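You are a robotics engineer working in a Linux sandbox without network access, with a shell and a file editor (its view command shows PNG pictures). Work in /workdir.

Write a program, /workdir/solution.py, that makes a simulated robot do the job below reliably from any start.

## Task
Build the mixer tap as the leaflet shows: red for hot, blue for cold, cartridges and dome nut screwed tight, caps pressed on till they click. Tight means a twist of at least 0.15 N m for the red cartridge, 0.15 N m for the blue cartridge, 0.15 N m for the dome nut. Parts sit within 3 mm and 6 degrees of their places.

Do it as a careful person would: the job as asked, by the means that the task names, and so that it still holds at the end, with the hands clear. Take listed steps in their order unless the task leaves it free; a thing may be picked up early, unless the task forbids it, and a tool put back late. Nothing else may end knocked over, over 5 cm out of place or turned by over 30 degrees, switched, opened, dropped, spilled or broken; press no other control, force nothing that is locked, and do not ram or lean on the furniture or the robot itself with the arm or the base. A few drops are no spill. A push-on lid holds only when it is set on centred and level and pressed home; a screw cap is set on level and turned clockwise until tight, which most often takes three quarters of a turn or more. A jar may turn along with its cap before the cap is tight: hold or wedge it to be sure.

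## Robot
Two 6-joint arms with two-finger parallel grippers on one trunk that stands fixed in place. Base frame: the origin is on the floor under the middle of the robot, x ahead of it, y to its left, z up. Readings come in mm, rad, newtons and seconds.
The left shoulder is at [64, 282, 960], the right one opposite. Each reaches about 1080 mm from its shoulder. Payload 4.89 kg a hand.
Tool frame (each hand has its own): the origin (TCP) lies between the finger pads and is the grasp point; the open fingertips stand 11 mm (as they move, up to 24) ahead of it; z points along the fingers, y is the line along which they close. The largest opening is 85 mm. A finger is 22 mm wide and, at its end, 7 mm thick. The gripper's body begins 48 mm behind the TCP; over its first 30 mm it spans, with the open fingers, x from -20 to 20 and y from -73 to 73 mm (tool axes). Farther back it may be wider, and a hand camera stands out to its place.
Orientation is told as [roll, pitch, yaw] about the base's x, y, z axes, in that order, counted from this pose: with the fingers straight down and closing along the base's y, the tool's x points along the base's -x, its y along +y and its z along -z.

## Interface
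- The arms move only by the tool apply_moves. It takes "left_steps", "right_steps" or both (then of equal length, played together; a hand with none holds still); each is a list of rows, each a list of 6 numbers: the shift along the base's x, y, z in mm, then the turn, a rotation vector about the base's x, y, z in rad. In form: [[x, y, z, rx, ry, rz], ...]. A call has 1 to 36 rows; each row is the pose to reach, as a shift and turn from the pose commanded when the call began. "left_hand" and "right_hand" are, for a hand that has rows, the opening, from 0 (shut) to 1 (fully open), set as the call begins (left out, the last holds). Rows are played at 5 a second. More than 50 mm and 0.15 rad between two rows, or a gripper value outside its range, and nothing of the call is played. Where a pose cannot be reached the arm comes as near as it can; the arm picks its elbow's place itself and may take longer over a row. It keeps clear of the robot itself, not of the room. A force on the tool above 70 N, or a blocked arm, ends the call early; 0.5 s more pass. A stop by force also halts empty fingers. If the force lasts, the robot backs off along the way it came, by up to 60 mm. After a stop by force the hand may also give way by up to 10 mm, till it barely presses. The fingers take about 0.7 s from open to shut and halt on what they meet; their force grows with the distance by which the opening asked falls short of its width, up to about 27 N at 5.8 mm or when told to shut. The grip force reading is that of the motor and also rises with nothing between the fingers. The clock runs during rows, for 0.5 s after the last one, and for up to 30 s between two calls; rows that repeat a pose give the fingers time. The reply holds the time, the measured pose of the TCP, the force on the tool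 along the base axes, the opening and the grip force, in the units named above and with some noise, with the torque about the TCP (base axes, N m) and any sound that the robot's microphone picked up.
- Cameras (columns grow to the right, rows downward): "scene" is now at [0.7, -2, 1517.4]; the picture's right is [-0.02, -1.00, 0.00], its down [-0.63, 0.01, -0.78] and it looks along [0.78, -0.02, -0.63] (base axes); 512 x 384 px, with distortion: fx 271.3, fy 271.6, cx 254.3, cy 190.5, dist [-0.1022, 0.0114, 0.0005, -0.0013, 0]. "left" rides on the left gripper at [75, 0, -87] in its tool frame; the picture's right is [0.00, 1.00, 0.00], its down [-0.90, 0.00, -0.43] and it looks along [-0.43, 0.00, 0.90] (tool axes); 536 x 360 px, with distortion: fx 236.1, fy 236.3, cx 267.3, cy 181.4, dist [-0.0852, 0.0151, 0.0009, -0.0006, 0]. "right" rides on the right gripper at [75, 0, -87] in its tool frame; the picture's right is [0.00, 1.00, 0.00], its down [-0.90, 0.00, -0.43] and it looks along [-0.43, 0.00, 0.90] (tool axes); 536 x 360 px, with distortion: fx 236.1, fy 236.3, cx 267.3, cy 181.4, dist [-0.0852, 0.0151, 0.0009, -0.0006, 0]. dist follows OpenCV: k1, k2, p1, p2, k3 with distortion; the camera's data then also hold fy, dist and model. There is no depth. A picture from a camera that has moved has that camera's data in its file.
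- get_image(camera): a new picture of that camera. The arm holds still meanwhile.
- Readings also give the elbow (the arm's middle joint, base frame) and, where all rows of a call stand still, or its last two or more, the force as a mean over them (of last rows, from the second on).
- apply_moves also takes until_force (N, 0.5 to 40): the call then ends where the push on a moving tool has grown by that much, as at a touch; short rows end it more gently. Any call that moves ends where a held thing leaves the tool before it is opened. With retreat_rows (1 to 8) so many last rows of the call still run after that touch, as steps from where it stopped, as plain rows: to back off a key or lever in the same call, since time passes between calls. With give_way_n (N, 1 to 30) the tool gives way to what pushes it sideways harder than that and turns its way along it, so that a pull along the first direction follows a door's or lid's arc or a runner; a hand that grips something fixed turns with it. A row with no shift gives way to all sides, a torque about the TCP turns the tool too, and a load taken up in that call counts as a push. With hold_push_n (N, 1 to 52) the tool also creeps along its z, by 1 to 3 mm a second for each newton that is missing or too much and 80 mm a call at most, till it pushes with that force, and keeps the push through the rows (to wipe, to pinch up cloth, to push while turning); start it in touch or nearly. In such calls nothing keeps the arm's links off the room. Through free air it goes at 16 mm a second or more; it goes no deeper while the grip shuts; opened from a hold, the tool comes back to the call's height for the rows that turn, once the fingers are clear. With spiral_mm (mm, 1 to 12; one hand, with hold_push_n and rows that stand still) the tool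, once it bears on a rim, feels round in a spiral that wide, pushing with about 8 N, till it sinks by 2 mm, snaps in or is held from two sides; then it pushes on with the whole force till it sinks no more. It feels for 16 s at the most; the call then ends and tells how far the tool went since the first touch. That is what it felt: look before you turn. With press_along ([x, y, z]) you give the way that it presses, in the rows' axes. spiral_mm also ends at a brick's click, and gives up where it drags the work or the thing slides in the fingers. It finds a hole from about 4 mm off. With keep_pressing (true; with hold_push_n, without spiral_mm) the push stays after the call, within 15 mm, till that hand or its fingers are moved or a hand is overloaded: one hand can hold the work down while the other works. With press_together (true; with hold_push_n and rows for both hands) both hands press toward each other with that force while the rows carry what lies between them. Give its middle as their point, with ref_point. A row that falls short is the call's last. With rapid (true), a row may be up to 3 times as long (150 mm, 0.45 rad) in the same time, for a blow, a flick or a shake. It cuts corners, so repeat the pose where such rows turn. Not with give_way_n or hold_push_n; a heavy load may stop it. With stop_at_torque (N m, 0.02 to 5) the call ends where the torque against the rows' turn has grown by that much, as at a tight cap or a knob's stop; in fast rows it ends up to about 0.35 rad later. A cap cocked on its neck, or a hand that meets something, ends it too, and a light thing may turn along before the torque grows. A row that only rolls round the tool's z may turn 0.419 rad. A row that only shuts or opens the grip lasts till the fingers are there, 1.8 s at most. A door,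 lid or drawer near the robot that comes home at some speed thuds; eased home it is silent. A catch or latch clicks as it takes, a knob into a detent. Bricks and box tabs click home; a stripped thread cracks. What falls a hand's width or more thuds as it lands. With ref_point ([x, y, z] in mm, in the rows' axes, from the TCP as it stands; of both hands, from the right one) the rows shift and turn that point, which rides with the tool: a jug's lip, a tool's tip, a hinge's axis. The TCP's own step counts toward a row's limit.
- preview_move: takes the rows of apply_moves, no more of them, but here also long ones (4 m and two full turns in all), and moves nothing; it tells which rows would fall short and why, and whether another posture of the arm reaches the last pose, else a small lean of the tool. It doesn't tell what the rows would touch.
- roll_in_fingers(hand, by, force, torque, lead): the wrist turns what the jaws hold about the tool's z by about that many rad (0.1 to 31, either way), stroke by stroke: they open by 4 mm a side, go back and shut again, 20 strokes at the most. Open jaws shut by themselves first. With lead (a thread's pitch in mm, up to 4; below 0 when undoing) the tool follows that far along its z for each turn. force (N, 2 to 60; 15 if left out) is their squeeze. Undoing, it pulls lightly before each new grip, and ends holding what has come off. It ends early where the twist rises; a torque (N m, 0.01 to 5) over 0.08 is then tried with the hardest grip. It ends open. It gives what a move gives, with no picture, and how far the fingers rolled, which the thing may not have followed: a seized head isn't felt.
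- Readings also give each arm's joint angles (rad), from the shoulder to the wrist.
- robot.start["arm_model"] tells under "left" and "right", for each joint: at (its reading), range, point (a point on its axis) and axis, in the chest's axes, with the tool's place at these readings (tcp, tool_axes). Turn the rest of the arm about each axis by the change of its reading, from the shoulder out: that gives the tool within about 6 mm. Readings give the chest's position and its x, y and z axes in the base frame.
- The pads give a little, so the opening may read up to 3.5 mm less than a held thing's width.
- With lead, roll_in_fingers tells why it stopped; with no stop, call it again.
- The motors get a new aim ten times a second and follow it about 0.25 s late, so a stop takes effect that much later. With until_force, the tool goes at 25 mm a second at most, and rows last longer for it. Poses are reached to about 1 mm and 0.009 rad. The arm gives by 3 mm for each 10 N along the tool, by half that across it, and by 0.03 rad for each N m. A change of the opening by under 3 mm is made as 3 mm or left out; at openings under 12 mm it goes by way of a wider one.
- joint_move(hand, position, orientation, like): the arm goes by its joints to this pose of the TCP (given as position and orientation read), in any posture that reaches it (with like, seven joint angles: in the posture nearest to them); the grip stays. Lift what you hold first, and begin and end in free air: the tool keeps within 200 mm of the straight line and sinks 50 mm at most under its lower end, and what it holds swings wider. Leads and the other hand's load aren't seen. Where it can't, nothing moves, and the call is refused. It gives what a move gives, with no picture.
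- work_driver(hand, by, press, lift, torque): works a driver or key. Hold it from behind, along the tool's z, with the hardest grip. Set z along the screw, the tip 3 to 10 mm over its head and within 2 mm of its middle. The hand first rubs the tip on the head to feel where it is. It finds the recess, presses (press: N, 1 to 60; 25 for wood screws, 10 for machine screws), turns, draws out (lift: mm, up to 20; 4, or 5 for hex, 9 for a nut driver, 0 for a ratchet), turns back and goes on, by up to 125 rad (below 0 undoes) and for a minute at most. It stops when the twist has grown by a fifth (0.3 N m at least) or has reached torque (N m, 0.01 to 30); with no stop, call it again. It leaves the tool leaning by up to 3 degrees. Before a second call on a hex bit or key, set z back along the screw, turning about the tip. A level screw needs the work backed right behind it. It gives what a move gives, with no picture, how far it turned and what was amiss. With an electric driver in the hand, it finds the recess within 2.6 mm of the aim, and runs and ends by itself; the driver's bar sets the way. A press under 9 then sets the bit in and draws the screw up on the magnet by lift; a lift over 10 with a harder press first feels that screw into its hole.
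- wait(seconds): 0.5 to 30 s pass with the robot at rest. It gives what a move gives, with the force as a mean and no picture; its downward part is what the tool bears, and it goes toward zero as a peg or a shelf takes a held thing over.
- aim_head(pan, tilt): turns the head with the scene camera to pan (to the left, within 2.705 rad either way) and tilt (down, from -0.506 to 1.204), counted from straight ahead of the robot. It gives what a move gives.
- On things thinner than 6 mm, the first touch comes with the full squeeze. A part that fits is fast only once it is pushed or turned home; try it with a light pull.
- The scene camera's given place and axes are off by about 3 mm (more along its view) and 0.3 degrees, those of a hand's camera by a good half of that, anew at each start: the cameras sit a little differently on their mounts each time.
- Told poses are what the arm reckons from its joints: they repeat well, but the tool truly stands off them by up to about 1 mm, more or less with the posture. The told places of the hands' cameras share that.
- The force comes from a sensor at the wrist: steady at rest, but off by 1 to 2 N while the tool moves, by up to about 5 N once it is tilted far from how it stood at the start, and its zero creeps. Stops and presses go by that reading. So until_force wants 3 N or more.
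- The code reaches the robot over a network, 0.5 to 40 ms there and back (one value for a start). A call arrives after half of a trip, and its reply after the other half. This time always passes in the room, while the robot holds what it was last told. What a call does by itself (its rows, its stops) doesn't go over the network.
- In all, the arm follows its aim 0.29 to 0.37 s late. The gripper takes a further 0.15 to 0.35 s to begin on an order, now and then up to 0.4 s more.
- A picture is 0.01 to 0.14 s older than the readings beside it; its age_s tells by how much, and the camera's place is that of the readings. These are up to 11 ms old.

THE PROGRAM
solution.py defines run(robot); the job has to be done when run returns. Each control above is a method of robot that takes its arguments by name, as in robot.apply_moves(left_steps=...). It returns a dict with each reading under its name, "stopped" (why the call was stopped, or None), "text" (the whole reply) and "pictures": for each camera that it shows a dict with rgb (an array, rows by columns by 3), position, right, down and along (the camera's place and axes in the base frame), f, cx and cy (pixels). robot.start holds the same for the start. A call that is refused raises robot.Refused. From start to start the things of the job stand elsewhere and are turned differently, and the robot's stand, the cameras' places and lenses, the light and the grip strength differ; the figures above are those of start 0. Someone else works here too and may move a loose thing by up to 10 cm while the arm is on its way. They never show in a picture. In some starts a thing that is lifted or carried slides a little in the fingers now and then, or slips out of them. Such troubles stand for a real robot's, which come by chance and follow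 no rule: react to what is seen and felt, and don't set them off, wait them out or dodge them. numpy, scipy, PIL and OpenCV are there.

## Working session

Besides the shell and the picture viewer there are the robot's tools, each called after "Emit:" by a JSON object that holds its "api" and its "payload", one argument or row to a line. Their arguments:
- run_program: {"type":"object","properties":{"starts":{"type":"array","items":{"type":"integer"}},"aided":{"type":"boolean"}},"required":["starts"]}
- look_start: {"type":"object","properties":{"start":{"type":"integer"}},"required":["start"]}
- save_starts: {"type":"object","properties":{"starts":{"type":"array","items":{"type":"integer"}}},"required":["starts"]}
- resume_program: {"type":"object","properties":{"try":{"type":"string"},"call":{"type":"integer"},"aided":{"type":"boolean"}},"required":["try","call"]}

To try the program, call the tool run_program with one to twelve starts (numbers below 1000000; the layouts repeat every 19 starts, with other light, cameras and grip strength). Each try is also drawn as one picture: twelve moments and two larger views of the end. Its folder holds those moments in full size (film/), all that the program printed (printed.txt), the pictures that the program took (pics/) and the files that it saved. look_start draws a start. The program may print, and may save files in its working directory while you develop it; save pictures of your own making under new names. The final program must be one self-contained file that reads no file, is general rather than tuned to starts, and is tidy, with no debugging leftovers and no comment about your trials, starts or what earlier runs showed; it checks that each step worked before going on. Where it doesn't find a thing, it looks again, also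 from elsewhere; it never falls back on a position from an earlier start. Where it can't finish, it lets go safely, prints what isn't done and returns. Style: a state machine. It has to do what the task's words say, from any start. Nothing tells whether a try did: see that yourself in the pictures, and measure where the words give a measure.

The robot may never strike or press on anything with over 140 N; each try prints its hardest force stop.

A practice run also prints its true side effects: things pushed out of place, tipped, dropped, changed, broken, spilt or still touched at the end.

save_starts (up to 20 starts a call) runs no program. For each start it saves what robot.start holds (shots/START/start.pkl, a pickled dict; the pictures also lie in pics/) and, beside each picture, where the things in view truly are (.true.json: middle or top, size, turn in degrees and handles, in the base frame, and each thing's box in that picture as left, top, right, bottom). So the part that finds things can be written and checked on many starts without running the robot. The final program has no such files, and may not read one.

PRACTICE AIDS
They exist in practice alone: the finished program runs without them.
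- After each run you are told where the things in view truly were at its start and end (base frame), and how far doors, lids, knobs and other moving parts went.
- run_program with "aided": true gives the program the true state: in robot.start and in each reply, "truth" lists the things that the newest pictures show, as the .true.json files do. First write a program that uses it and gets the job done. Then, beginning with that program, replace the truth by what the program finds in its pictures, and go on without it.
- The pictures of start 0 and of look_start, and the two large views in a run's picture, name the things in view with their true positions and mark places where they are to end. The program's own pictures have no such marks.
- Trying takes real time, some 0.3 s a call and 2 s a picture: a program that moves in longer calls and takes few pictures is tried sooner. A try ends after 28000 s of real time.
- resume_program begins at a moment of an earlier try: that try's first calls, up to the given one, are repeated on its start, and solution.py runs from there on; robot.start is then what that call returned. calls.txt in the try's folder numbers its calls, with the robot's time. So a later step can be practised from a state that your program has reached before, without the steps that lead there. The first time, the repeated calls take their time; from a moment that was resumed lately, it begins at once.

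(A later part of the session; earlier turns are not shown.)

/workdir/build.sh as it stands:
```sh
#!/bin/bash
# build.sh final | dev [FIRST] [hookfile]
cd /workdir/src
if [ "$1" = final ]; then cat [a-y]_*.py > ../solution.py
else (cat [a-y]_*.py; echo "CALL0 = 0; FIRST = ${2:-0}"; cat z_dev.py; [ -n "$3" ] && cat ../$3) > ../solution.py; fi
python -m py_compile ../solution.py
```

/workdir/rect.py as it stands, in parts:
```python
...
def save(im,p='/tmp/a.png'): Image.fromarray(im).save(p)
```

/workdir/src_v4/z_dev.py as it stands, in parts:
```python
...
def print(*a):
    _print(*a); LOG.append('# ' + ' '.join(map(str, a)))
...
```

Emit:
{"api": "run_program", "payload": {
  "starts": [68,69,70,71,72,73,74,75,76,77,78,79]
}}

```text
start 68: the program ran to its end; ended at 1115 s after 488 calls; force stops 0; side effects: none; picture: runs/027_start68/film.png
truly, at the start (base frame, mm): mixer body middle [666.0, -15.0, 912.0], turned -84.0 degrees; rubber seal middle [612.0, -228.0, 868.0], turned 180.0 degrees; chrome cover middle [645.0, 320.0, 878.0], turned -180.0 degrees; tap handle middle [735.0, 320.0, 875.0], turned -180.0 degrees; glide ring middle [672.0, -233.0, 874.0], turned 180.0 degrees; rubber seal middle [612.0, -283.0, 868.0], turned 180.0 degrees; chrome cover middle [645.0, 160.0, 878.0], turned -180.0 degrees; tap handle middle [735.0, 160.0, 875.0], turned -180.0 degrees; glide ring middle [672.0, -303.0, 874.0], turned 180.0 degrees; swivel spout middle [732.0, -333.0, 899.0], turned 180.0 degrees; red cartridge middle [735.0, 240.0, 897.0], turned 180.0 degrees; red handle cap middle [611.0, -398.0, 870.0], turned 180.0 degrees; blue cartridge middle [645.0, 240.0, 897.0], turned 180.0 degrees; blue handle cap middle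 [611.0, -343.0, 870.0], turned 180.0 degrees; dome nut middle [671.0, -373.0, 875.0], turned 180.0 degrees; teal tray middle [677.0, -313.0, 881.0], turned -90.0 degrees
truly, at the end (base frame, mm): mixer body middle [667.0, -14.0, 912.0], turned -85.0 degrees; chrome cover middle [695.0, 65.0, 924.0], turned 160.0 degrees; tap handle middle [695.0, 64.0, 949.0], turned 140.0 degrees; glide ring middle [702.0, -10.0, 909.0], turned -137.0 degrees; chrome cover middle [709.0, -84.0, 924.0], turned 160.0 degrees; tap handle middle [709.0, -86.0, 949.0], turned 140.0 degrees; glide ring middle [701.0, -11.0, 950.0], turned -161.0 degrees; swivel spout middle [636.0, -17.0, 944.0], turned -85.0 degrees; red cartridge middle [695.0, 64.0, 936.0], turned 15.0 degrees; red handle cap middle [695.0, 64.0, 967.0], turned -136.0 degrees; blue cartridge middle [709.0, -85.0, 936.0], turned -174.0 degrees; blue handle cap middle [709.0, -85.0, 967.0], turned -148.0 degrees; dome nut middle [702.0, -10.0, 964.0], turned -140.0 degrees; kitchen scale middle [700.0, 480.0, 869.0], turned -90.0 degrees; teal tray middle [677.0, -313.0, 881.0], turned -90.0 degrees; green tray middle [690.0, 240.0, 866.0], turned -90.0 degrees
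truly, parts that move: kitchen scale tare button slides from 0 (shut) to 2 (open) mm: -0 at the start, -0 to -0 on the way, -0 at the end; top drawer slides from 0 (shut) to 515 (open) mm: -0 at the start, -0 to -0 on the way, -0 at the end
The tap is built.

start 69: the program ran to its end; ended at 1174 s after 496 calls; force stops 0; side effects: none; picture: runs/027_start69/film.png
truly, at the start (base frame, mm): mixer body middle [720.0, -67.0, 912.0], turned -93.0 degrees; rubber seal middle [675.0, -245.0, 868.0], turned 180.0 degrees; chrome cover middle [695.0, 270.0, 878.0], turned 180.0 degrees; tap handle middle [785.0, 270.0, 875.0], turned 180.0 degrees; glide ring middle [735.0, -250.0, 874.0], turned 180.0 degrees; rubber seal middle [675.0, -300.0, 868.0], turned 180.0 degrees; chrome cover middle [695.0, 110.0, 878.0], turned 180.0 degrees; tap handle middle [785.0, 110.0, 875.0], turned 180.0 degrees; glide ring middle [735.0, -320.0, 874.0], turned 180.0 degrees; swivel spout middle [795.0, -349.0, 899.0], turned 180.0 degrees; red cartridge middle [785.0, 190.0, 897.0], turned 180.0 degrees; red handle cap middle [675.0, -415.0, 870.0], turned 180.0 degrees; blue cartridge middle [695.0, 190.0, 897.0], turned 180.0 degrees; blue handle cap middle [675.0, -360.0, 870.0], turned 180.0 degrees; dome nut middle [735.0, -390.0, 875.0], turned 180.0 degrees; kitchen scale tare button middle [664.0, 375.0, 879.0], slid to -0.0 (shut 0.0, open 2.0)
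truly, at the end (base frame, mm): mixer body middle [720.0, -67.0, 912.0], turned -93.0 degrees; chrome cover middle [750.0, -143.0, 924.0], turned 140.0 degrees; tap handle middle [759.0, 6.0, 949.0], turned 177.0 degrees; glide ring middle [755.0, -69.0, 909.0], turned -130.0 degrees; chrome cover middle [759.0, 5.0, 924.0], turned 180.0 degrees; tap handle middle [750.0, -143.0, 949.0], turned 130.0 degrees; glide ring middle [755.0, -69.0, 950.0], turned -170.0 degrees; swivel spout middle [688.0, -64.0, 944.0], turned -94.0 degrees; red cartridge middle [759.0, 6.0, 936.0], turned -164.0 degrees; red handle cap middle [759.0, 6.0, 967.0], turned -146.0 degrees; blue cartridge middle [750.0, -144.0, 936.0], turned 162.0 degrees; blue handle cap middle [750.0, -144.0, 967.0], turned -156.0 degrees; dome nut middle [755.0, -69.0, 964.0], turned -140.0 degrees; kitchen scale middle [750.0, 430.0, 869.0], turned -90.0 degrees; teal tray middle [740.0, -330.0, 881.0], turned -90.0 degrees; potato middle [710.0, 640.0, 886.0], turned 180.0 degrees
truly, parts that move: kitchen scale tare button slides from 0 (shut) to 2 (open) mm: -0 at the start, -0 to -0 on the way, -0 at the end; top drawer slides from 0 (shut) to 515 (open) mm: -0 at the start, -0 to -0 on the way, -0 at the end
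The tap is built.

start 70: the program ran to its end; ended at 1824 s after 630 calls; force stops 0; side effects: none; picture: runs/027_start70/film.png
truly, at the start (base frame, mm): mixer body middle [812.0, -28.0, 912.0], turned -93.0 degrees; rubber seal middle [725.0, -195.0, 868.0], turned 180.0 degrees; chrome cover middle [732.0, 306.0, 878.0], turned 180.0 degrees; tap handle middle [822.0, 306.0, 875.0], turned 180.0 degrees; glide ring middle [785.0, -200.0, 874.0], turned 180.0 degrees; rubber seal middle [725.0, -250.0, 868.0], turned 180.0 degrees; chrome cover middle [732.0, 146.0, 878.0], turned 180.0 degrees; tap handle middle [822.0, 146.0, 875.0], turned 180.0 degrees; glide ring middle [785.0, -270.0, 874.0], turned 180.0 degrees; swivel spout middle [845.0, -299.0, 899.0], turned 180.0 degrees; red cartridge middle [822.0, 226.0, 897.0], turned 180.0 degrees; red handle cap middle [725.0, -365.0, 870.0], turned 180.0 degrees; blue cartridge middle [732.0, 226.0, 897.0], turned 180.0 degrees; blue handle cap middle [725.0, -310.0, 870.0], turned 180.0 degrees; dome nut middle [785.0, -340.0, 875.0], turned 180.0 degrees; teal tray middle [790.0, -280.0, 881.0], turned -90.0 degrees
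truly, at the end (base frame, mm): mixer body middle [812.0, -28.0, 912.0], turned -94.0 degrees; chrome cover middle [732.0, 307.0, 878.0], turned 180.0 degrees; tap handle middle [822.0, 306.0, 875.0], turned 180.0 degrees; glide ring middle [785.0, -200.0, 874.0], turned 180.0 degrees; chrome cover middle [731.0, 147.0, 878.0], turned 180.0 degrees; tap handle middle [821.0, 147.0, 875.0], turned 180.0 degrees; glide ring middle [785.0, -270.0, 874.0], turned 180.0 degrees; swivel spout middle [845.0, -299.0, 899.0], turned 180.0 degrees; red cartridge middle [851.0, 45.0, 936.0], turned -163.0 degrees; red handle cap middle [725.0, -365.0, 870.0], turned 180.0 degrees; blue cartridge middle [858.0, -112.0, 920.0], turned -109.0 degrees; blue handle cap middle [725.0, -310.0, 870.0], turned 180.0 degrees; dome nut middle [785.0, -340.0, 875.0], turned 180.0 degrees; kitchen scale middle [800.0, 480.0, 869.0], turned -90.0 degrees; teal tray middle [790.0, -280.0, 881.0], turned -90.0 degrees
truly, parts that move: kitchen scale tare button slides from 0 (shut) to 2 (open) mm: -0 at the start, -0 to -0 on the way, -0 at the end
Step 4, blue cartridge: it is not tight yet
Step 4, blue cartridge: it is not tight yet
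Step 4, blue cartridge: it is not tight yet
Step 4, blue cartridge: it is not tight yet
Step 4, blue cartridge: it is not tight yet
Step 4, blue cartridge: it is not tight yet
Step 4, blue cartridge: it is not tight yet
Step 4, blue cartridge: it is not tight yet
Step 4, blue cartridge: it is not tight yet
Step 4, blue cartridge: it is not tight yet
Step 4, blue cartridge: it is not tight yet
Step 4, blue cartridge: it is not tight yet
Step 4, blue cartridge: it is not tight yet
Not done: blue cartridge, chrome cover, chrome cover, tap handle, tap handle, red handle cap, blue handle cap, glide ring, swivel spout, glide ring, dome nut

start 71: the program ran to its end; ended at 1168 s after 500 calls; force stops 0; side effects: none; picture: runs/027_start71/film.png
truly, at the start (base frame, mm): mixer body middle [798.0, 35.0, 912.0], turned -92.0 degrees; rubber seal middle [725.0, -138.0, 868.0], turned 180.0 degrees; chrome cover middle [745.0, 370.0, 878.0], turned -180.0 degrees; tap handle middle [835.0, 370.0, 875.0], turned -180.0 degrees; glide ring middle [785.0, -143.0, 874.0], turned 180.0 degrees; rubber seal middle [724.0, -193.0, 868.0], turned 180.0 degrees; chrome cover middle [745.0, 210.0, 878.0], turned -180.0 degrees; tap handle middle [835.0, 210.0, 875.0], turned -180.0 degrees; glide ring middle [784.0, -213.0, 874.0], turned 180.0 degrees; swivel spout middle [844.0, -242.0, 899.0], turned 180.0 degrees; red cartridge middle [835.0, 290.0, 897.0], turned 180.0 degrees; red handle cap middle [724.0, -308.0, 870.0], turned 180.0 degrees; blue cartridge middle [745.0, 290.0, 897.0], turned 180.0 degrees; blue handle cap middle [724.0, -253.0, 870.0], turned 180.0 degrees; dome nut middle [784.0, -283.0, 875.0], turned 180.0 degrees; kitchen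 scale tare button middle [714.0, 475.0, 879.0], slid to -0.0 (shut 0.0, open 2.0)
truly, at the end (base frame, mm): mixer body middle [798.0, 35.0, 912.0], turned -92.0 degrees; chrome cover middle [836.0, 110.0, 924.0], turned 137.0 degrees; tap handle middle [831.0, -41.0, 949.0], turned 176.0 degrees; glide ring middle [834.0, 33.0, 909.0], turned -130.0 degrees; chrome cover middle [831.0, -41.0, 924.0], turned 154.0 degrees; tap handle middle [836.0, 109.0, 949.0], turned 178.0 degrees; glide ring middle [834.0, 34.0, 950.0], turned 179.0 degrees; swivel spout middle [767.0, 37.0, 944.0], turned -93.0 degrees; red handle cap middle [836.0, 109.0, 967.0], turned -166.0 degrees; blue handle cap middle [831.0, -41.0, 967.0], turned -160.0 degrees; dome nut middle [833.0, 34.0, 964.0], turned -168.0 degrees; kitchen scale middle [800.0, 530.0, 869.0], turned -90.0 degrees; green tray middle [790.0, 290.0, 866.0], turned -90.0 degrees
truly, parts that move: kitchen scale tare button slides from 0 (shut) to 2 (open) mm: -0 at the start, -0 to -0 on the way, -0 at the end; top drawer slides from 0 (shut) to 515 (open) mm: -0 at the start, -0 to -0 on the way, -0 at the end
The tap is built.

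start 72: the program ran to its end; ended at 1209 s after 522 calls; force stops 0; side effects: none; picture: runs/027_start72/film.png
truly, at the start (base frame, mm): mixer body middle [734.0, -41.0, 912.0], turned 175.0 degrees; rubber seal middle [672.0, -220.0, 868.0], turned 179.0 degrees; chrome cover middle [682.0, 312.0, 878.0], turned -180.0 degrees; tap handle middle [772.0, 312.0, 875.0], turned -180.0 degrees; glide ring middle [732.0, -226.0, 874.0], turned 179.0 degrees; rubber seal middle [671.0, -275.0, 868.0], turned 179.0 degrees; chrome cover middle [682.0, 152.0, 878.0], turned -180.0 degrees; tap handle middle [772.0, 152.0, 875.0], turned -180.0 degrees; glide ring middle [731.0, -296.0, 874.0], turned 179.0 degrees; swivel spout middle [791.0, -326.0, 899.0], turned 179.0 degrees; red cartridge middle [772.0, 232.0, 897.0], turned -180.0 degrees; red handle cap middle [670.0, -390.0, 870.0], turned 179.0 degrees; blue cartridge middle [682.0, 232.0, 897.0], turned -180.0 degrees; blue handle cap middle [671.0, -335.0, 870.0], turned 179.0 degrees; dome nut middle [730.0, -366.0, 875.0], turned 179.0 degrees; teal tray middle [736.0, -306.0, 881.0], turned -91.0 degrees
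truly, at the end (base frame, mm): mixer body middle [734.0, -41.0, 912.0], turned 175.0 degrees; chrome cover middle [656.0, -70.0, 924.0], turned 150.0 degrees; tap handle middle [806.0, -82.0, 949.0], turned 171.0 degrees; glide ring middle [731.0, -77.0, 909.0], turned -161.0 degrees; chrome cover middle [806.0, -83.0, 924.0], turned 160.0 degrees; tap handle middle [656.0, -71.0, 949.0], turned 129.0 degrees; glide ring middle [731.0, -76.0, 950.0], turned -111.0 degrees; swivel spout middle [737.0, -10.0, 944.0], turned 175.0 degrees; blue cartridge middle [656.0, -70.0, 936.0], turned -174.0 degrees; blue handle cap middle [656.0, -70.0, 967.0], turned -161.0 degrees; dome nut middle [731.0, -76.0, 964.0], turned -140.0 degrees; kitchen scale middle [750.0, 480.0, 869.0], turned -90.0 degrees; teal tray middle [736.0, -306.0, 881.0], turned -91.0 degrees; green tray middle [727.0, 232.0, 866.0], turned -90.0 degrees; potato middle [710.0, 690.0, 886.0], turned 180.0 degrees
truly, parts that move: kitchen scale tare button slides from 0 (shut) to 2 (open) mm: -0 at the start, -0 to -0 on the way, -0 at the end; top drawer slides from 0 (shut) to 515 (open) mm: -0 at the start, -0 to -0 on the way, -0 at the end
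Step 4, blue cartridge: the fingers did not get it
The tap is built.

start 73: the program ran to its end; ended at 1231 s after 528 calls; force stops 0; side effects: none; picture: runs/027_start73/film.png
truly, at the start (base frame, mm): mixer body middle [784.0, -61.0, 912.0], turned -93.0 degrees; rubber seal middle [725.0, -275.0, 868.0], turned 179.0 degrees; chrome cover middle [744.0, 277.0, 878.0], turned 177.0 degrees; tap handle middle [834.0, 272.0, 875.0], turned 177.0 degrees; glide ring middle [785.0, -281.0, 874.0], turned 179.0 degrees; rubber seal middle [723.0, -330.0, 868.0], turned 179.0 degrees; chrome cover middle [736.0, 117.0, 878.0], turned 177.0 degrees; tap handle middle [826.0, 112.0, 875.0], turned 177.0 degrees; glide ring middle [783.0, -351.0, 874.0], turned 179.0 degrees; swivel spout middle [842.0, -382.0, 899.0], turned 179.0 degrees; red cartridge middle [830.0, 192.0, 897.0], turned 177.0 degrees; red handle cap middle [721.0, -445.0, 870.0], turned 179.0 degrees; blue cartridge middle [740.0, 197.0, 897.0], turned 177.0 degrees; dome nut middle [781.0, -421.0, 875.0], turned 179.0 degrees; kitchen scale tare button middle [714.0, 375.0, 879.0], slid to -0.0 (shut 0.0, open 2.0); green tray middle [785.0, 195.0, 866.0], turned -93.0 degrees
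truly, at the end (base frame, mm): mixer body middle [785.0, -60.0, 912.0], turned -94.0 degrees; chrome cover middle [816.0, -138.0, 924.0], turned 127.0 degrees; tap handle middle [825.0, 12.0, 949.0], turned 175.0 degrees; glide ring middle [820.0, -63.0, 909.0], turned -132.0 degrees; chrome cover middle [825.0, 11.0, 924.0], turned 157.0 degrees; tap handle middle [815.0, -138.0, 949.0], turned 167.0 degrees; swivel spout middle [754.0, -58.0, 944.0], turned -94.0 degrees; red cartridge middle [825.0, 12.0, 936.0], turned -164.0 degrees; red handle cap middle [825.0, 12.0, 967.0], turned -147.0 degrees; blue cartridge middle [815.0, -138.0, 936.0], turned 12.0 degrees; blue handle cap middle [815.0, -138.0, 967.0], turned -157.0 degrees; dome nut middle [820.0, -63.0, 964.0], turned -143.0 degrees; teal tray middle [788.0, -362.0, 881.0], turned -92.0 degrees; kitchen scale middle [800.0, 430.0, 869.0], turned -90.0 degrees; potato middle [760.0, 640.0, 886.0], turned 180.0 degrees
truly, parts that move: kitchen scale tare button slides from 0 (shut) to 2 (open) mm: -0 at the start, -0 to -0 on the way, -0 at the end; top drawer slides from 0 (shut) to 515 (open) mm: -0 at the start, -0 to -0 on the way, -0 at the end
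Step 7, tap handle: it is not there on a closer look
Step 12, swivel spout: it slipped out of the fingers
The tap is built.

start 74: the program ran to its end; ended at 1121 s after 486 calls; force stops 0; side effects: none; picture: runs/027_start74/film.png
truly, at the start (base frame, mm): mixer body middle [751.0, -122.0, 912.0], turned -96.0 degrees; rubber seal middle [675.0, -295.0, 868.0], turned 180.0 degrees; chrome cover middle [688.0, 227.0, 878.0], turned -179.0 degrees; tap handle middle [778.0, 228.0, 875.0], turned -179.0 degrees; glide ring middle [735.0, -300.0, 874.0], turned 180.0 degrees; rubber seal middle [675.0, -350.0, 868.0], turned 180.0 degrees; chrome cover middle [690.0, 67.0, 878.0], turned -179.0 degrees; tap handle middle [780.0, 68.0, 875.0], turned -179.0 degrees; glide ring middle [735.0, -370.0, 874.0], turned 180.0 degrees; swivel spout middle [795.0, -399.0, 899.0], turned 180.0 degrees; red cartridge middle [779.0, 148.0, 897.0], turned -179.0 degrees; red handle cap middle [675.0, -465.0, 870.0], turned 180.0 degrees; blue cartridge middle [689.0, 147.0, 897.0], turned -179.0 degrees; blue handle cap middle [675.0, -410.0, 870.0], turned 180.0 degrees; dome nut middle [735.0, -440.0, 875.0], turned 180.0 degrees; kitchen scale tare button middle [664.0, 325.0, 879.0], slid to -0.0 (shut 0.0, open 2.0)
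truly, at the end (base frame, mm): mixer body middle [751.0, -122.0, 912.0], turned -96.0 degrees; chrome cover middle [779.0, -201.0, 924.0], turned 160.0 degrees; tap handle middle [778.0, -200.0, 949.0], turned 131.0 degrees; glide ring middle [786.0, -126.0, 909.0], turned -130.0 degrees; chrome cover middle [794.0, -51.0, 924.0], turned 171.0 degrees; tap handle middle [794.0, -51.0, 949.0], turned 174.0 degrees; swivel spout middle [720.0, -119.0, 944.0], turned -96.0 degrees; red cartridge middle [794.0, -51.0, 936.0], turned -161.0 degrees; red handle cap middle [794.0, -51.0, 967.0], turned -145.0 degrees; blue cartridge middle [778.0, -200.0, 936.0], turned 168.0 degrees; blue handle cap middle [778.0, -200.0, 967.0], turned -158.0 degrees; dome nut middle [786.0, -125.0, 964.0], turned -156.0 degrees; potato middle [710.0, 590.0, 886.0], turned 180.0 degrees; teal tray middle [740.0, -380.0, 881.0], turned -90.0 degrees; kitchen scale middle [750.0, 380.0, 869.0], turned -90.0 degrees
truly, parts that move: kitchen scale tare button slides from 0 (shut) to 2 (open) mm: -0 at the start, -0 to -0 on the way, -0 at the end; top drawer slides from 0 (shut) to 515 (open) mm: -0 at the start, -0 to -0 on the way, -0 at the end
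The tap is built.

start 75: the program ran to its end; ended at 1059 s after 459 calls; force stops 0; side effects: none; picture: runs/027_start75/film.png
truly, at the start (base frame, mm): mixer body middle [812.0, -16.0, 912.0], turned -93.0 degrees; rubber seal middle [719.0, -192.0, 868.0], turned 179.0 degrees; chrome cover middle [745.0, 320.0, 878.0], turned -180.0 degrees; tap handle middle [835.0, 320.0, 875.0], turned -180.0 degrees; glide ring middle [779.0, -198.0, 874.0], turned 179.0 degrees; rubber seal middle [718.0, -247.0, 868.0], turned 179.0 degrees; chrome cover middle [745.0, 160.0, 878.0], turned -180.0 degrees; tap handle middle [835.0, 160.0, 875.0], turned -180.0 degrees; glide ring middle [777.0, -268.0, 874.0], turned 179.0 degrees; swivel spout middle [837.0, -298.0, 899.0], turned 179.0 degrees; red cartridge middle [835.0, 240.0, 897.0], turned 180.0 degrees; red handle cap middle [716.0, -362.0, 870.0], turned 179.0 degrees; blue cartridge middle [745.0, 240.0, 897.0], turned 180.0 degrees; blue handle cap middle [717.0, -307.0, 870.0], turned 179.0 degrees; dome nut middle [776.0, -338.0, 875.0], turned 179.0 degrees; kitchen scale tare button middle [714.0, 425.0, 879.0], slid to -0.0 (shut 0.0, open 2.0)
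truly, at the end (base frame, mm): mixer body middle [812.0, -16.0, 912.0], turned -93.0 degrees; chrome cover middle [843.0, -94.0, 924.0], turned 130.0 degrees; tap handle middle [851.0, 56.0, 949.0], turned 169.0 degrees; glide ring middle [848.0, -18.0, 908.0], turned -143.0 degrees; chrome cover middle [851.0, 56.0, 924.0], turned 160.0 degrees; tap handle middle [843.0, -94.0, 949.0], turned 130.0 degrees; glide ring middle [777.0, -268.0, 874.0], turned 179.0 degrees; swivel spout middle [837.0, -298.0, 899.0], turned 179.0 degrees; red handle cap middle [851.0, 57.0, 967.0], turned -147.0 degrees; blue handle cap middle [843.0, -93.0, 967.0], turned -171.0 degrees; dome nut middle [776.0, -338.0, 875.0], turned 179.0 degrees; kitchen scale tare button middle [714.0, 425.0, 879.0], slid to -0.0 (shut 0.0, open 2.0); kitchen scale middle [800.0, 480.0, 869.0], turned -90.0 degrees; teal tray middle [782.0, -278.0, 881.0], turned -91.0 degrees
truly, parts that move: kitchen scale tare button slides from 0 (shut) to 2 (open) mm: -0 at the start, -0 to -0 on the way, -0 at the end
Step 12, swivel spout: it is not where it was
Step 12, swivel spout: it is not where it was
Step 12, swivel spout: it can't be found
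Not done: swivel spout, glide ring, dome nut

start 76: the program ran to its end; ended at 1220 s after 534 calls; force stops 0; side effects: none; picture: runs/027_start76/film.png
truly, at the start (base frame, mm): mixer body middle [787.0, -81.0, 912.0], turned -3.0 degrees; rubber seal middle [724.0, -234.0, 868.0], turned 180.0 degrees; chrome cover middle [745.0, 270.0, 878.0], turned -180.0 degrees; tap handle middle [835.0, 270.0, 875.0], turned -180.0 degrees; glide ring middle [784.0, -239.0, 874.0], turned 180.0 degrees; rubber seal middle [724.0, -289.0, 868.0], turned 180.0 degrees; chrome cover middle [745.0, 110.0, 878.0], turned -180.0 degrees; tap handle middle [835.0, 110.0, 875.0], turned -180.0 degrees; glide ring middle [784.0, -309.0, 874.0], turned 180.0 degrees; swivel spout middle [843.0, -339.0, 899.0], turned 180.0 degrees; red cartridge middle [835.0, 190.0, 897.0], turned 180.0 degrees; red handle cap middle [723.0, -404.0, 870.0], turned 180.0 degrees; blue cartridge middle [745.0, 190.0, 897.0], turned 180.0 degrees; blue handle cap middle [723.0, -349.0, 870.0], turned 180.0 degrees; dome nut middle [783.0, -379.0, 875.0], turned 180.0 degrees; kitchen scale tare button middle [714.0, 375.0, 879.0], slid to -0.0 (shut 0.0, open 2.0)
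truly, at the end (base frame, mm): mixer body middle [787.0, -81.0, 912.0], turned -3.0 degrees; chrome cover middle [864.0, -49.0, 924.0], turned 159.0 degrees; tap handle middle [714.0, -43.0, 949.0], turned 178.0 degrees; glide ring middle [789.0, -46.0, 950.0], turned 141.0 degrees; chrome cover middle [715.0, -43.0, 924.0], turned 170.0 degrees; tap handle middle [864.0, -50.0, 949.0], turned 130.0 degrees; glide ring middle [789.0, -46.0, 909.0], turned -158.0 degrees; swivel spout middle [786.0, -113.0, 944.0], turned -3.0 degrees; red cartridge middle [714.0, -42.0, 936.0], turned -174.0 degrees; red handle cap middle [714.0, -42.0, 967.0], turned -146.0 degrees; blue cartridge middle [864.0, -50.0, 936.0], turned 177.0 degrees; blue handle cap middle [864.0, -50.0, 967.0], turned -146.0 degrees; dome nut middle [789.0, -46.0, 964.0], turned -141.0 degrees; kitchen scale middle [800.0, 430.0, 869.0], turned -90.0 degrees; teal tray middle [788.0, -319.0, 881.0], turned -90.0 degrees; potato middle [760.0, 640.0, 886.0], turned -180.0 degrees
truly, parts that move: kitchen scale tare button slides from 0 (shut) to 2 (open) mm: -0 at the start, -0 to -0 on the way, -0 at the end; kettle switch turns from 0 (shut) to 14 (open) degrees: 0 at the start, 0 to 0 on the way, 0 at the end
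Step 14, dome nut: it did not go in
Step 14, dome nut: it slipped out of the fingers
Step 14, dome nut: it stands 10 mm too high
The tap is built.

start 77: the program ran to its end; ended at 1219 s after 525 calls; force stops 0; side effects: none; picture: runs/027_start77/film.png
truly, at the start (base frame, mm): mixer body middle [756.0, -18.0, 912.0], turned -95.0 degrees; rubber seal middle [675.0, -195.0, 868.0], turned 180.0 degrees; chrome cover middle [695.0, 320.0, 878.0], turned 180.0 degrees; tap handle middle [785.0, 320.0, 875.0], turned 180.0 degrees; glide ring middle [735.0, -200.0, 874.0], turned 180.0 degrees; rubber seal middle [675.0, -250.0, 868.0], turned 180.0 degrees; chrome cover middle [695.0, 160.0, 878.0], turned 180.0 degrees; tap handle middle [785.0, 160.0, 875.0], turned 180.0 degrees; glide ring middle [735.0, -270.0, 874.0], turned 180.0 degrees; swivel spout middle [795.0, -299.0, 899.0], turned 180.0 degrees; red cartridge middle [785.0, 240.0, 897.0], turned 180.0 degrees; red handle cap middle [675.0, -365.0, 870.0], turned 180.0 degrees; blue cartridge middle [695.0, 240.0, 897.0], turned 180.0 degrees; blue handle cap middle [675.0, -310.0, 870.0], turned 180.0 degrees; dome nut middle [735.0, -340.0, 875.0], turned 180.0 degrees; kitchen scale tare button middle [664.0, 425.0, 879.0], slid to -0.0 (shut 0.0, open 2.0)
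truly, at the end (base frame, mm): mixer body middle [756.0, -18.0, 912.0], turned -96.0 degrees; chrome cover middle [799.0, 54.0, 924.0], turned 140.0 degrees; tap handle middle [798.0, 53.0, 949.0], turned -141.0 degrees; glide ring middle [791.0, -22.0, 950.0], turned 176.0 degrees; chrome cover middle [784.0, -95.0, 924.0], turned 170.0 degrees; tap handle middle [784.0, -96.0, 949.0], turned 175.0 degrees; glide ring middle [791.0, -21.0, 909.0], turned -134.0 degrees; swivel spout middle [725.0, -14.0, 944.0], turned -96.0 degrees; red cartridge middle [798.0, 53.0, 936.0], turned -164.0 degrees; red handle cap middle [798.0, 53.0, 967.0], turned -146.0 degrees; blue cartridge middle [783.0, -96.0, 936.0], turned -173.0 degrees; blue handle cap middle [783.0, -96.0, 967.0], turned -171.0 degrees; dome nut middle [791.0, -21.0, 964.0], turned -154.0 degrees; kitchen scale middle [750.0, 480.0, 869.0], turned -90.0 degrees; teal tray middle [740.0, -280.0, 881.0], turned -90.0 degrees; green tray middle [740.0, 240.0, 866.0], turned -90.0 degrees
truly, parts that move: kitchen scale tare button slides from 0 (shut) to 2 (open) mm: -0 at the start, -0 to -0 on the way, -0 at the end
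Step 1, rubber seal: the fingers did not get it
Step 12, swivel spout: the spout pointed -4 degrees off
The tap is built.

start 78: the program ran to its end; ended at 1213 s after 513 calls; force stops 0; side effects: none; picture: runs/027_start78/film.png
truly, at the start (base frame, mm): mixer body middle [676.0, -74.0, 912.0], turned -175.0 degrees; rubber seal middle [616.0, -236.0, 868.0], turned 179.0 degrees; chrome cover middle [637.0, 281.0, 878.0], turned -180.0 degrees; tap handle middle [727.0, 282.0, 875.0], turned -180.0 degrees; glide ring middle [675.0, -243.0, 874.0], turned 179.0 degrees; rubber seal middle [614.0, -291.0, 868.0], turned 179.0 degrees; chrome cover middle [638.0, 121.0, 878.0], turned -180.0 degrees; tap handle middle [728.0, 122.0, 875.0], turned -180.0 degrees; glide ring middle [674.0, -313.0, 874.0], turned 179.0 degrees; swivel spout middle [733.0, -343.0, 899.0], turned 179.0 degrees; red cartridge middle [727.0, 202.0, 897.0], turned -180.0 degrees; red handle cap middle [611.0, -406.0, 870.0], turned 179.0 degrees; blue cartridge middle [637.0, 201.0, 897.0], turned -180.0 degrees; blue handle cap middle [613.0, -351.0, 870.0], turned 179.0 degrees; dome nut middle [672.0, -383.0, 875.0], turned 179.0 degrees; kitchen scale tare button middle [614.0, 375.0, 879.0], slid to -0.0 (shut 0.0, open 2.0)
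truly, at the end (base frame, mm): mixer body middle [676.0, -74.0, 912.0], turned -175.0 degrees; chrome cover middle [604.0, -115.0, 924.0], turned 152.0 degrees; tap handle middle [754.0, -103.0, 949.0], turned 140.0 degrees; glide ring middle [679.0, -110.0, 909.0], turned -161.0 degrees; chrome cover middle [754.0, -104.0, 924.0], turned 160.0 degrees; tap handle middle [604.0, -116.0, 949.0], turned 138.0 degrees; glide ring middle [679.0, -109.0, 950.0], turned -102.0 degrees; swivel spout middle [674.0, -43.0, 944.0], turned -176.0 degrees; red handle cap middle [754.0, -103.0, 967.0], turned -156.0 degrees; blue cartridge middle [604.0, -115.0, 936.0], turned 176.0 degrees; blue handle cap middle [604.0, -115.0, 967.0], turned -146.0 degrees; dome nut middle [679.0, -109.0, 964.0], turned -134.0 degrees; kitchen scale middle [700.0, 430.0, 869.0], turned -90.0 degrees; teal tray middle [678.0, -323.0, 881.0], turned -91.0 degrees; potato middle [660.0, 640.0, 886.0], turned 180.0 degrees; green tray middle [682.0, 201.0, 866.0], turned -89.0 degrees
truly, parts that move: kitchen scale tare button slides from 0 (shut) to 2 (open) mm: -0 at the start, -0 to -0 on the way, -0 at the end
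Step 6, chrome cover: the fingers did not get it
Step 6, chrome cover: it is not where it was
The tap is built.

start 79: the program ran to its end; ended at 1184 s after 502 calls; force stops 0; side effects: none; picture: runs/027_start79/film.png
truly, at the start (base frame, mm): mixer body middle [756.0, 77.0, 912.0], turned -88.0 degrees; rubber seal middle [673.0, -98.0, 868.0], turned 178.0 degrees; chrome cover middle [688.0, 411.0, 878.0], turned -179.0 degrees; tap handle middle [778.0, 413.0, 875.0], turned -179.0 degrees; glide ring middle [733.0, -106.0, 874.0], turned 178.0 degrees; rubber seal middle [671.0, -153.0, 868.0], turned 178.0 degrees; chrome cover middle [692.0, 251.0, 878.0], turned -179.0 degrees; tap handle middle [782.0, 253.0, 875.0], turned -179.0 degrees; glide ring middle [730.0, -176.0, 874.0], turned 178.0 degrees; swivel spout middle [789.0, -207.0, 899.0], turned 178.0 degrees; red cartridge middle [780.0, 333.0, 897.0], turned -179.0 degrees; red handle cap middle [666.0, -268.0, 870.0], turned 178.0 degrees; blue cartridge middle [690.0, 331.0, 897.0], turned -179.0 degrees; blue handle cap middle [668.0, -213.0, 870.0], turned 178.0 degrees; dome nut middle [727.0, -246.0, 875.0], turned 178.0 degrees; kitchen scale tare button middle [664.0, 525.0, 879.0], slid to -0.0 (shut 0.0, open 2.0)
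truly, at the end (base frame, mm): mixer body middle [756.0, 77.0, 912.0], turned -88.0 degrees; chrome cover middle [794.0, 2.0, 924.0], turned 141.0 degrees; tap handle middle [788.0, 152.0, 949.0], turned -180.0 degrees; glide ring middle [791.0, 78.0, 909.0], turned 156.0 degrees; chrome cover middle [789.0, 152.0, 924.0], turned 152.0 degrees; tap handle middle [794.0, 2.0, 949.0], turned 136.0 degrees; glide ring middle [791.0, 77.0, 950.0], turned -112.0 degrees; swivel spout middle [724.0, 76.0, 944.0], turned -88.0 degrees; red handle cap middle [788.0, 153.0, 967.0], turned -147.0 degrees; blue handle cap middle [793.0, 3.0, 967.0], turned -156.0 degrees; dome nut middle [791.0, 78.0, 964.0], turned -148.0 degrees; green tray middle [735.0, 332.0, 866.0], turned -89.0 degrees; kitchen scale middle [750.0, 580.0, 869.0], turned -90.0 degrees
truly, parts that move: kitchen scale tare button slides from 0 (shut) to 2 (open) mm: -0 at the start, -0 to -0 on the way, -0 at the end
The tap is built.
```

View /workdir/runs/027_start70/film.png

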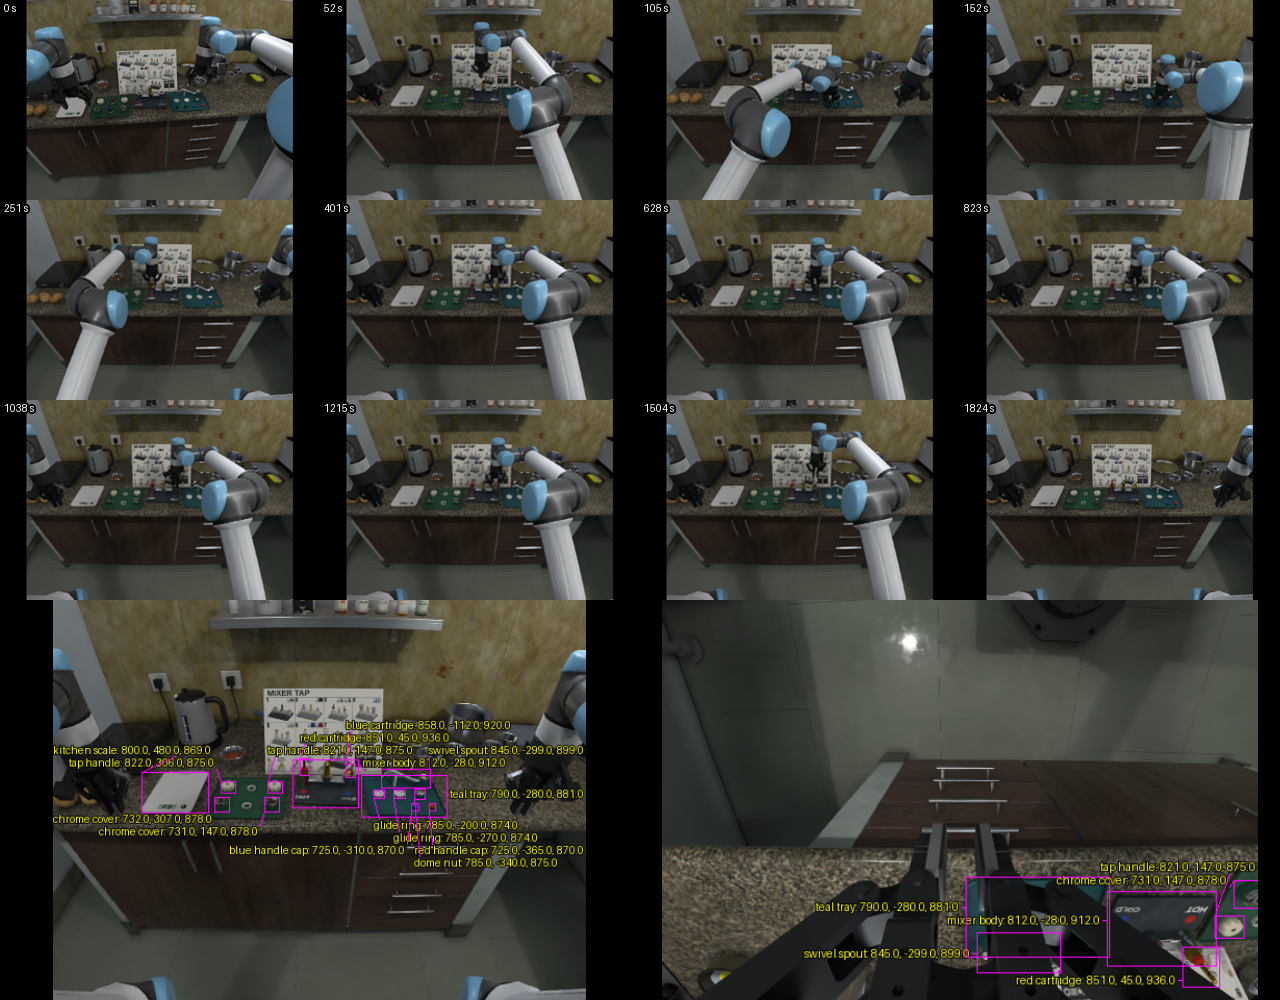

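```bash
cd /workdir && ls runs/027_start70 && ls runs/027_start70/pics | grep png | tr '\n' ' ' | head -c 2500; echo; sed -n 1,400p runs/027_start70/calls.txt | cut -c1-200 | sed -n 185,260p
```

```text
calls.txt
film
film.png
pics
printed.txt
solution.py
000_left.png 000_right.png 000_scene.png 004_scene.png 007_left.png 009_left.png 012_left.png 014_left.png 017_left.png 027_right.png 029_right.png 032_right.png 034_right.png 037_right.png 046_right.png 050_left.png 053_left.png 055_left.png 060_left.png 068_left.png 076_left.png 082_left.png 086_right.png 088_right.png 092_right.png 100_right.png 107_right.png 113_right.png 117_left.png 119_left.png 123_left.png 131_left.png 139_left.png 176_left.png 184_right.png 186_right.png 189_right.png 200_right.png 208_right.png 301_right.png 307_right.png 338_right.png 344_right.png 384_right.png 390_right.png 439_right.png 441_right.png 444_right.png 446_right.png 452_right.png 469_right.png 475_right.png 492_right.png 494_right.png 497_right.png 499_right.png 501_right.png 508_right.png 524_right.png 531_right.png 547_right.png 549_right.png 553_right.png 555_right.png 557_right.png 563_right.png 579_right.png 586_right.png 602_right.png 604_right.png 607_right.png 609_right.png 611_right.png 618_right.png 634_right.png 640_right.png 657_right.png 659_right.png 662_right.png 664_right.png 666_right.png 672_right.png 689_right.png 
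185 445.1 s apply_moves
186 450.2 s apply_moves
187 454.5 s apply_moves
188 456.0 s apply_moves
189 462.7 s apply_moves
190 468.2 s apply_moves
191 469.4 s apply_moves
192 474.3 s apply_moves
193 478.6 s apply_moves
194 480.6 s apply_moves
195 487.3 s apply_moves
196 492.8 s apply_moves
197 494.1 s apply_moves
198 498.9 s apply_moves
199 503.2 s apply_moves
200 504.5 s apply_moves
201 511.2 s apply_moves
202 516.7 s apply_moves
203 518.0 s apply_moves
204 522.9 s apply_moves
205 527.2 s apply_moves
206 529.4 s apply_moves
207 532.1 s apply_moves
208 533.4 s apply_moves
209 537.5 s apply_moves
210 539.6 s apply_moves
211 547.3 s apply_moves
212 548.6 s apply_moves
213 553.5 s apply_moves
214 556.1 s apply_moves
215 558.1 s apply_moves
216 559.8 s apply_moves
217 561.1 s apply_moves
218 566.0 s apply_moves
219 567.3 s apply_moves
220 568.8 s apply_moves
221 576.5 s apply_moves
222 578.2 s apply_moves
223 583.3 s apply_moves
224 586.0 s apply_moves
225 587.9 s apply_moves
226 589.3 s apply_moves
227 590.6 s apply_moves
228 595.5 s apply_moves
229 596.8 s apply_moves
230 598.5 s apply_moves
231 606.2 s apply_moves
232 607.5 s apply_moves
233 612.4 s apply_moves
234 615.0 s apply_moves
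235 617.0 s apply_moves
236 618.2 s apply_moves
237 619.5 s apply_moves
238 624.4 s apply_moves
239 625.7 s apply_moves
240 627.7 s apply_moves
241 635.4 s apply_moves
242 636.5 s apply_moves
243 641.4 s apply_moves
244 644.1 s apply_moves
245 645.4 s apply_moves
246 646.9 s apply_moves
247 647.9 s apply_moves
248 652.8 s apply_moves
249 654.1 s apply_moves
250 656.1 s apply_moves
251 663.8 s apply_moves
252 665.0 s apply_moves
253 666.7 s apply_moves
254 668.0 s apply_moves
255 668.1 s get_image
256 672.0 s apply_moves
257 674.9 s apply_moves
258 678.1 s apply_moves
259 679.5 s apply_moves
260 681.0 s apply_moves
```

```bash
cd /workdir && cat src/z_dev.py | head -80; python - <<'E'
from PIL import Image
ims=[Image.open(f'runs/027_start70/pics/{n}_right.png') for n in (186,189,200,208,301,307)]
W,H=ims[0].size
o=Image.new('RGB',(W*3,H*2))
for i,im in enumerate(ims): o.paste(im,((i%3)*W,(i//3)*H))
o.save('pics/t.png')
E
```

```text
# ================= dev
import json, pickle, time
KINDS = {k.name: k for k in (SEAL, RED_CARTRIDGE, BLUE_CARTRIDGE, COVER, HANDLE, RED_CAP, BLUE_CAP, RING, SPOUT, NUT)}
LOG = []; PICS = {}; CUR = {}; SUM = {'seat': [], 'gauge': [], 'w': [], 'spiral': [], 'other': []}
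class Spy:
    def __init__(s, robot):
        s.r = robot; s.start = robot.start; s.Refused = robot.Refused; s.n = CALL0; s.last = {}
    def get_image(s, camera):
        r = s.r.get_image(camera=camera); s.n += 1; s.truth = r.get('truth')
        job = CUR['job']; arm = job.arm
        PICS[len(PICS)] = dict(camera=camera, truth=r.get('truth'), mount=arm.mount.tolist(), gains=arm.gains.tolist(), trays=[[*t.at, t.yaw] for t in job.trays], worktop=arm.worktop, state=CUR.get('state'),
            done=job.done, at=arm.position.tolist(), axes=arm.axes.tolist(), w=arm.opening, hold=None if job.hold is None else list(job.hold), turned=job.turned,
            body=None if job.body is None else list(job.body), loose=[(p.kind.name, list(p.foot), p.yaw, float(p.score)) for p in job.loose])
        msg = ''
        if r.get('truth'):
            c = [t for t in r['truth'] if t['name'] == job.kind.name]
            if c:
                t = min(c, key=lambda t: apart(t['centre'], arm.position))
                rel = (np.array(t['centre']) - arm.position - arm.worktop * UP) @ arm.axes
                msg = f"{t['name']} {t['centre']} yaw {t.get('yaw')} tilt {t.get('tilt')} rel {rel.round(1)}"
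        LOG.append(f"{s.n} pic #{len(PICS) - 1} {msg}")
        return r
    def __getattr__(s, name):
        def call(**kw):
            r = getattr(s.r, name)(**kw); s.n += 1
            h = 'left' if 'left_steps' in kw else 'right'
            rows = kw.get(h + '_steps', [[]])
            opts = {k: (round(float(v), 2) if isinstance(v, float) else v) for k, v in kw.items() if not k.endswith('_steps') and k != 'press_along'}
            extra = [l[:150] for l in r['text'].split('\n') if not l.startswith(('stopped', 'left_', 'right_', 't:', 'chest', 'head', 'left joints', 'right joints'))]
            LOG.append(f"{s.n} t{r['t']} {h[0]} {len(rows)}r {np.round(rows[-1], 1).tolist()} {opts or ''} > {r[h + '_position']} {r[h + '_orientation']} F{r[h + '_ft_force']} T{r[h + '_wrist_torque']} w{r[h + '_grip_width']} {(r['stopped'] or '')[:90]} {extra or ''}")
            if 'spiral_mm' in kw: SUM['spiral'].append(CUR['job'].done)
            return r
        return call
_print = print
def print(*a):
    _print(*a); LOG.append('# ' + ' '.join(map(str, a)))
def _wrap_state(name):
    f = getattr(Job, name)
    def g(self):
        CUR['state'] = name
        LOG.append(f"== {name} {self.done} {self.kind.name}")
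        if name in ('choose', 'search'): pickle.dump(dict(n=self.robot.n, body=tuple(self.body), done=self.done, stands=self.stands, trays=[tuple(t) for t in self.trays], last_seen=self.last_seen, loose=[(p.kind.name, p.foot, p.yaw, p.score) for p in self.loose], arms=[(a.mount, a.worktop, a.gains) for a in self.arms]), open(f'state_{self.robot.n}.pkl', 'wb'))
        if name == 'seat': SUM['seat'].append(round(float(self.foot[2] - self.target[2]), 1)); LOG.append(f"   {(self.foot - self.target).round(1)}")
        r = f(self)
        if name == 'survey': LOG.append(f"   {[(a.mount.round(1).tolist(), round(a.worktop, 2)) for a in self.arms]} {np.round(self.body, 2)}"); SUM['other'].append(len(self.loose))
        if name in ('survey', 'search'): LOG.append('   ' + str([(p.kind.name[:8], p.foot.round().tolist(), round(float(p.score), 2)) for p in self.loose]))
        if name == 'grip': SUM['w'].append(self.arm.opening)
        if name == 'approach' and r is State.GRIP: LOG.append(f"   {self.arm.side} yaw {self.grasp.pose.yaw:.2f} tilt {math.degrees(self.grasp.pose.tilt):.0f} foot {self.grasp.part.foot.round(1)} {self.grasp.part.score:.2f}")
        return r
    setattr(Job, name, g)
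for _s in State:
    if _s is not State.END: _wrap_state(_s.name.lower())
_touch, _head = Job.touch, Job.spout_heading
def touch(self, *a):
    e = _touch(self, *a); SUM['gauge'].append(round(float(e), 1)); LOG.append(f"   gauge {e:.1f}"); return e
def head(self):
    r = _head(self); SUM['other'].append(round(math.degrees(wrap(r[1] - self.body.front)), 1)); return r
Job.touch, Job.spout_heading = touch, head
def run(robot):
    job = CUR['job'] = Job(Spy(robot))
    job.done = FIRST
    try:
        hook(job)
        job.run()
    finally:
        open('log.txt', 'w').write('\n'.join(LOG)); json.dump(PICS, open('pics.json', 'w')); json.dump(SUM, open('sum.json', 'w'))
def hook(job): pass
```

View /workdir/pics/t.png

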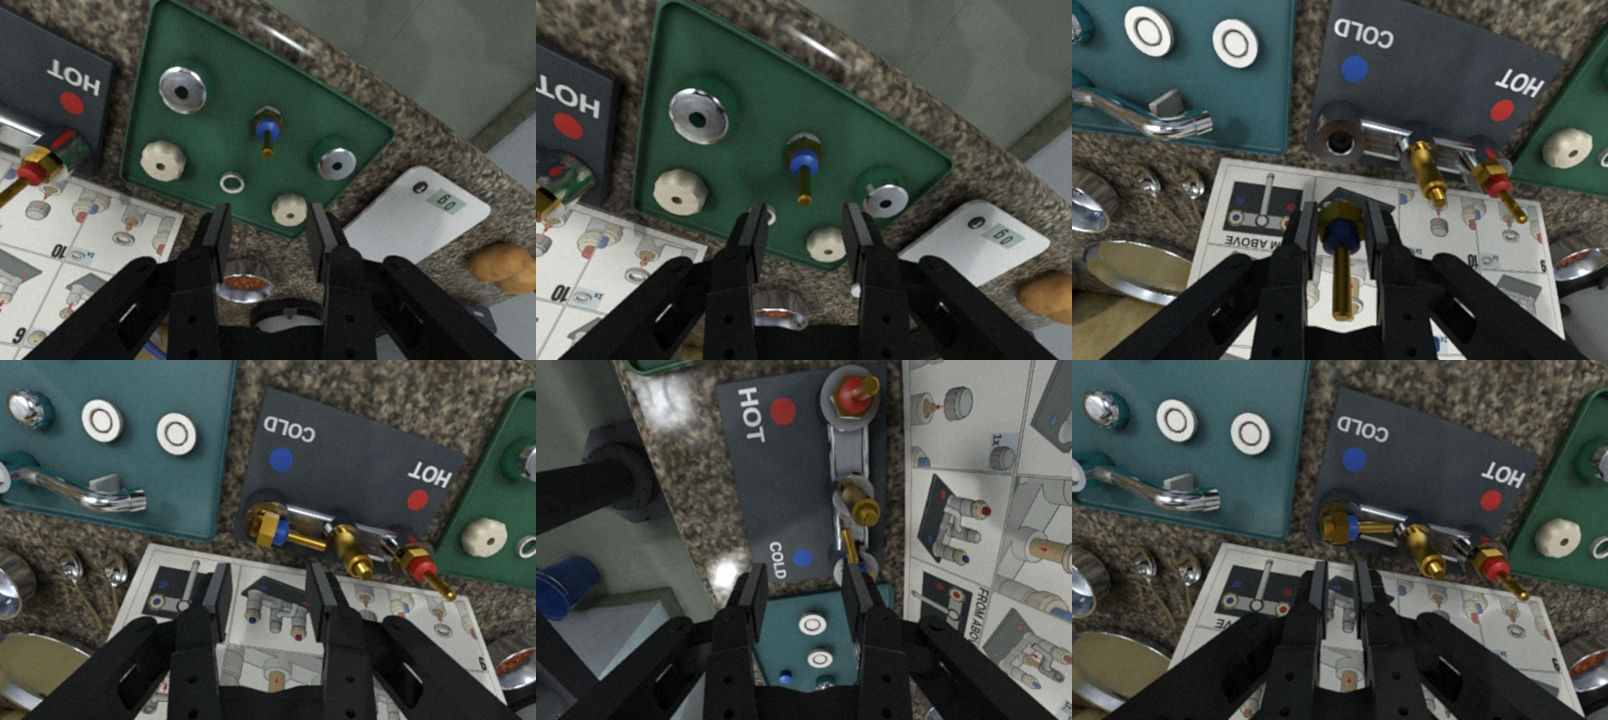

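```bash
cd /workdir && ./build.sh dev && cat lg.py && python - <<'E'
from PIL import Image
import glob,os
fs=sorted(glob.glob('runs/027_start75/pics/*.png'))
print([os.path.basename(f) for f in fs[-70:]])
E
```

```text
import sys,re
# lg.py run pattern before after [nth]
run,pat,b,a=sys.argv[1],sys.argv[2],int(sys.argv[3]),int(sys.argv[4]); nth=int(sys.argv[5]) if sys.argv[5:] else 0
L=open(f'/workdir/runs/{run}/log.txt').read().split('\n')
i=[k for k,l in enumerate(L) if re.search(pat,l)][nth]
for l in L[max(0,i-b):i+a+1]:
    l=re.sub(r'-?0\.0(?=[,\]])','0',l); l=re.sub(r' T\[.*?\]','',l); l=l.replace("'",'').replace('the force on the tool changed by as much as was as','FORCE').replace(', ',',')
    l=re.sub(r'stopped in row (\d+) \(\w+ hand\):',r'STOP\1',l); l=re.sub(r'; the commanded.*?(?=\[|$)','',l)
    print(l[:190])
['249_left.png', '251_left.png', '254_left.png', '261_left.png', '268_left.png', '274_left.png', '276_left.png', '280_left.png', '287_left.png', '295_left.png', '301_left.png', '303_left.png', '306_left.png', '314_left.png', '320_left.png', '326_left.png', '328_left.png', '331_left.png', '339_left.png', '345_left.png', '353_right.png', '355_right.png', '358_right.png', '365_right.png', '373_right.png', '379_right.png', '381_right.png', '384_right.png', '391_right.png', '399_right.png', '405_right.png', '407_right.png', '410_right.png', '418_right.png', '425_right.png', '431_right.png', '433_right.png', '435_right.png', '437_right.png', '440_right.png', '442_right.png', '444_right.png', '447_left.png', '450_right.png', '453_left.png', '455_left.png', '457_left.png', '461_right.png', '463_right.png', '465_right.png', '467_right.png', '469_right.png', '472_left.png', '475_right.png', '479_left.png', '481_left.png', '483_left.png', '486_right.png', '488_right.png',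 '490_right.png', '492_right.png', '494_right.png', '497_left.png', '501_right.png', '504_left.png', '506_left.png', '508_left.png', '511_right.png', '513_right.png', '515_right.png']
```

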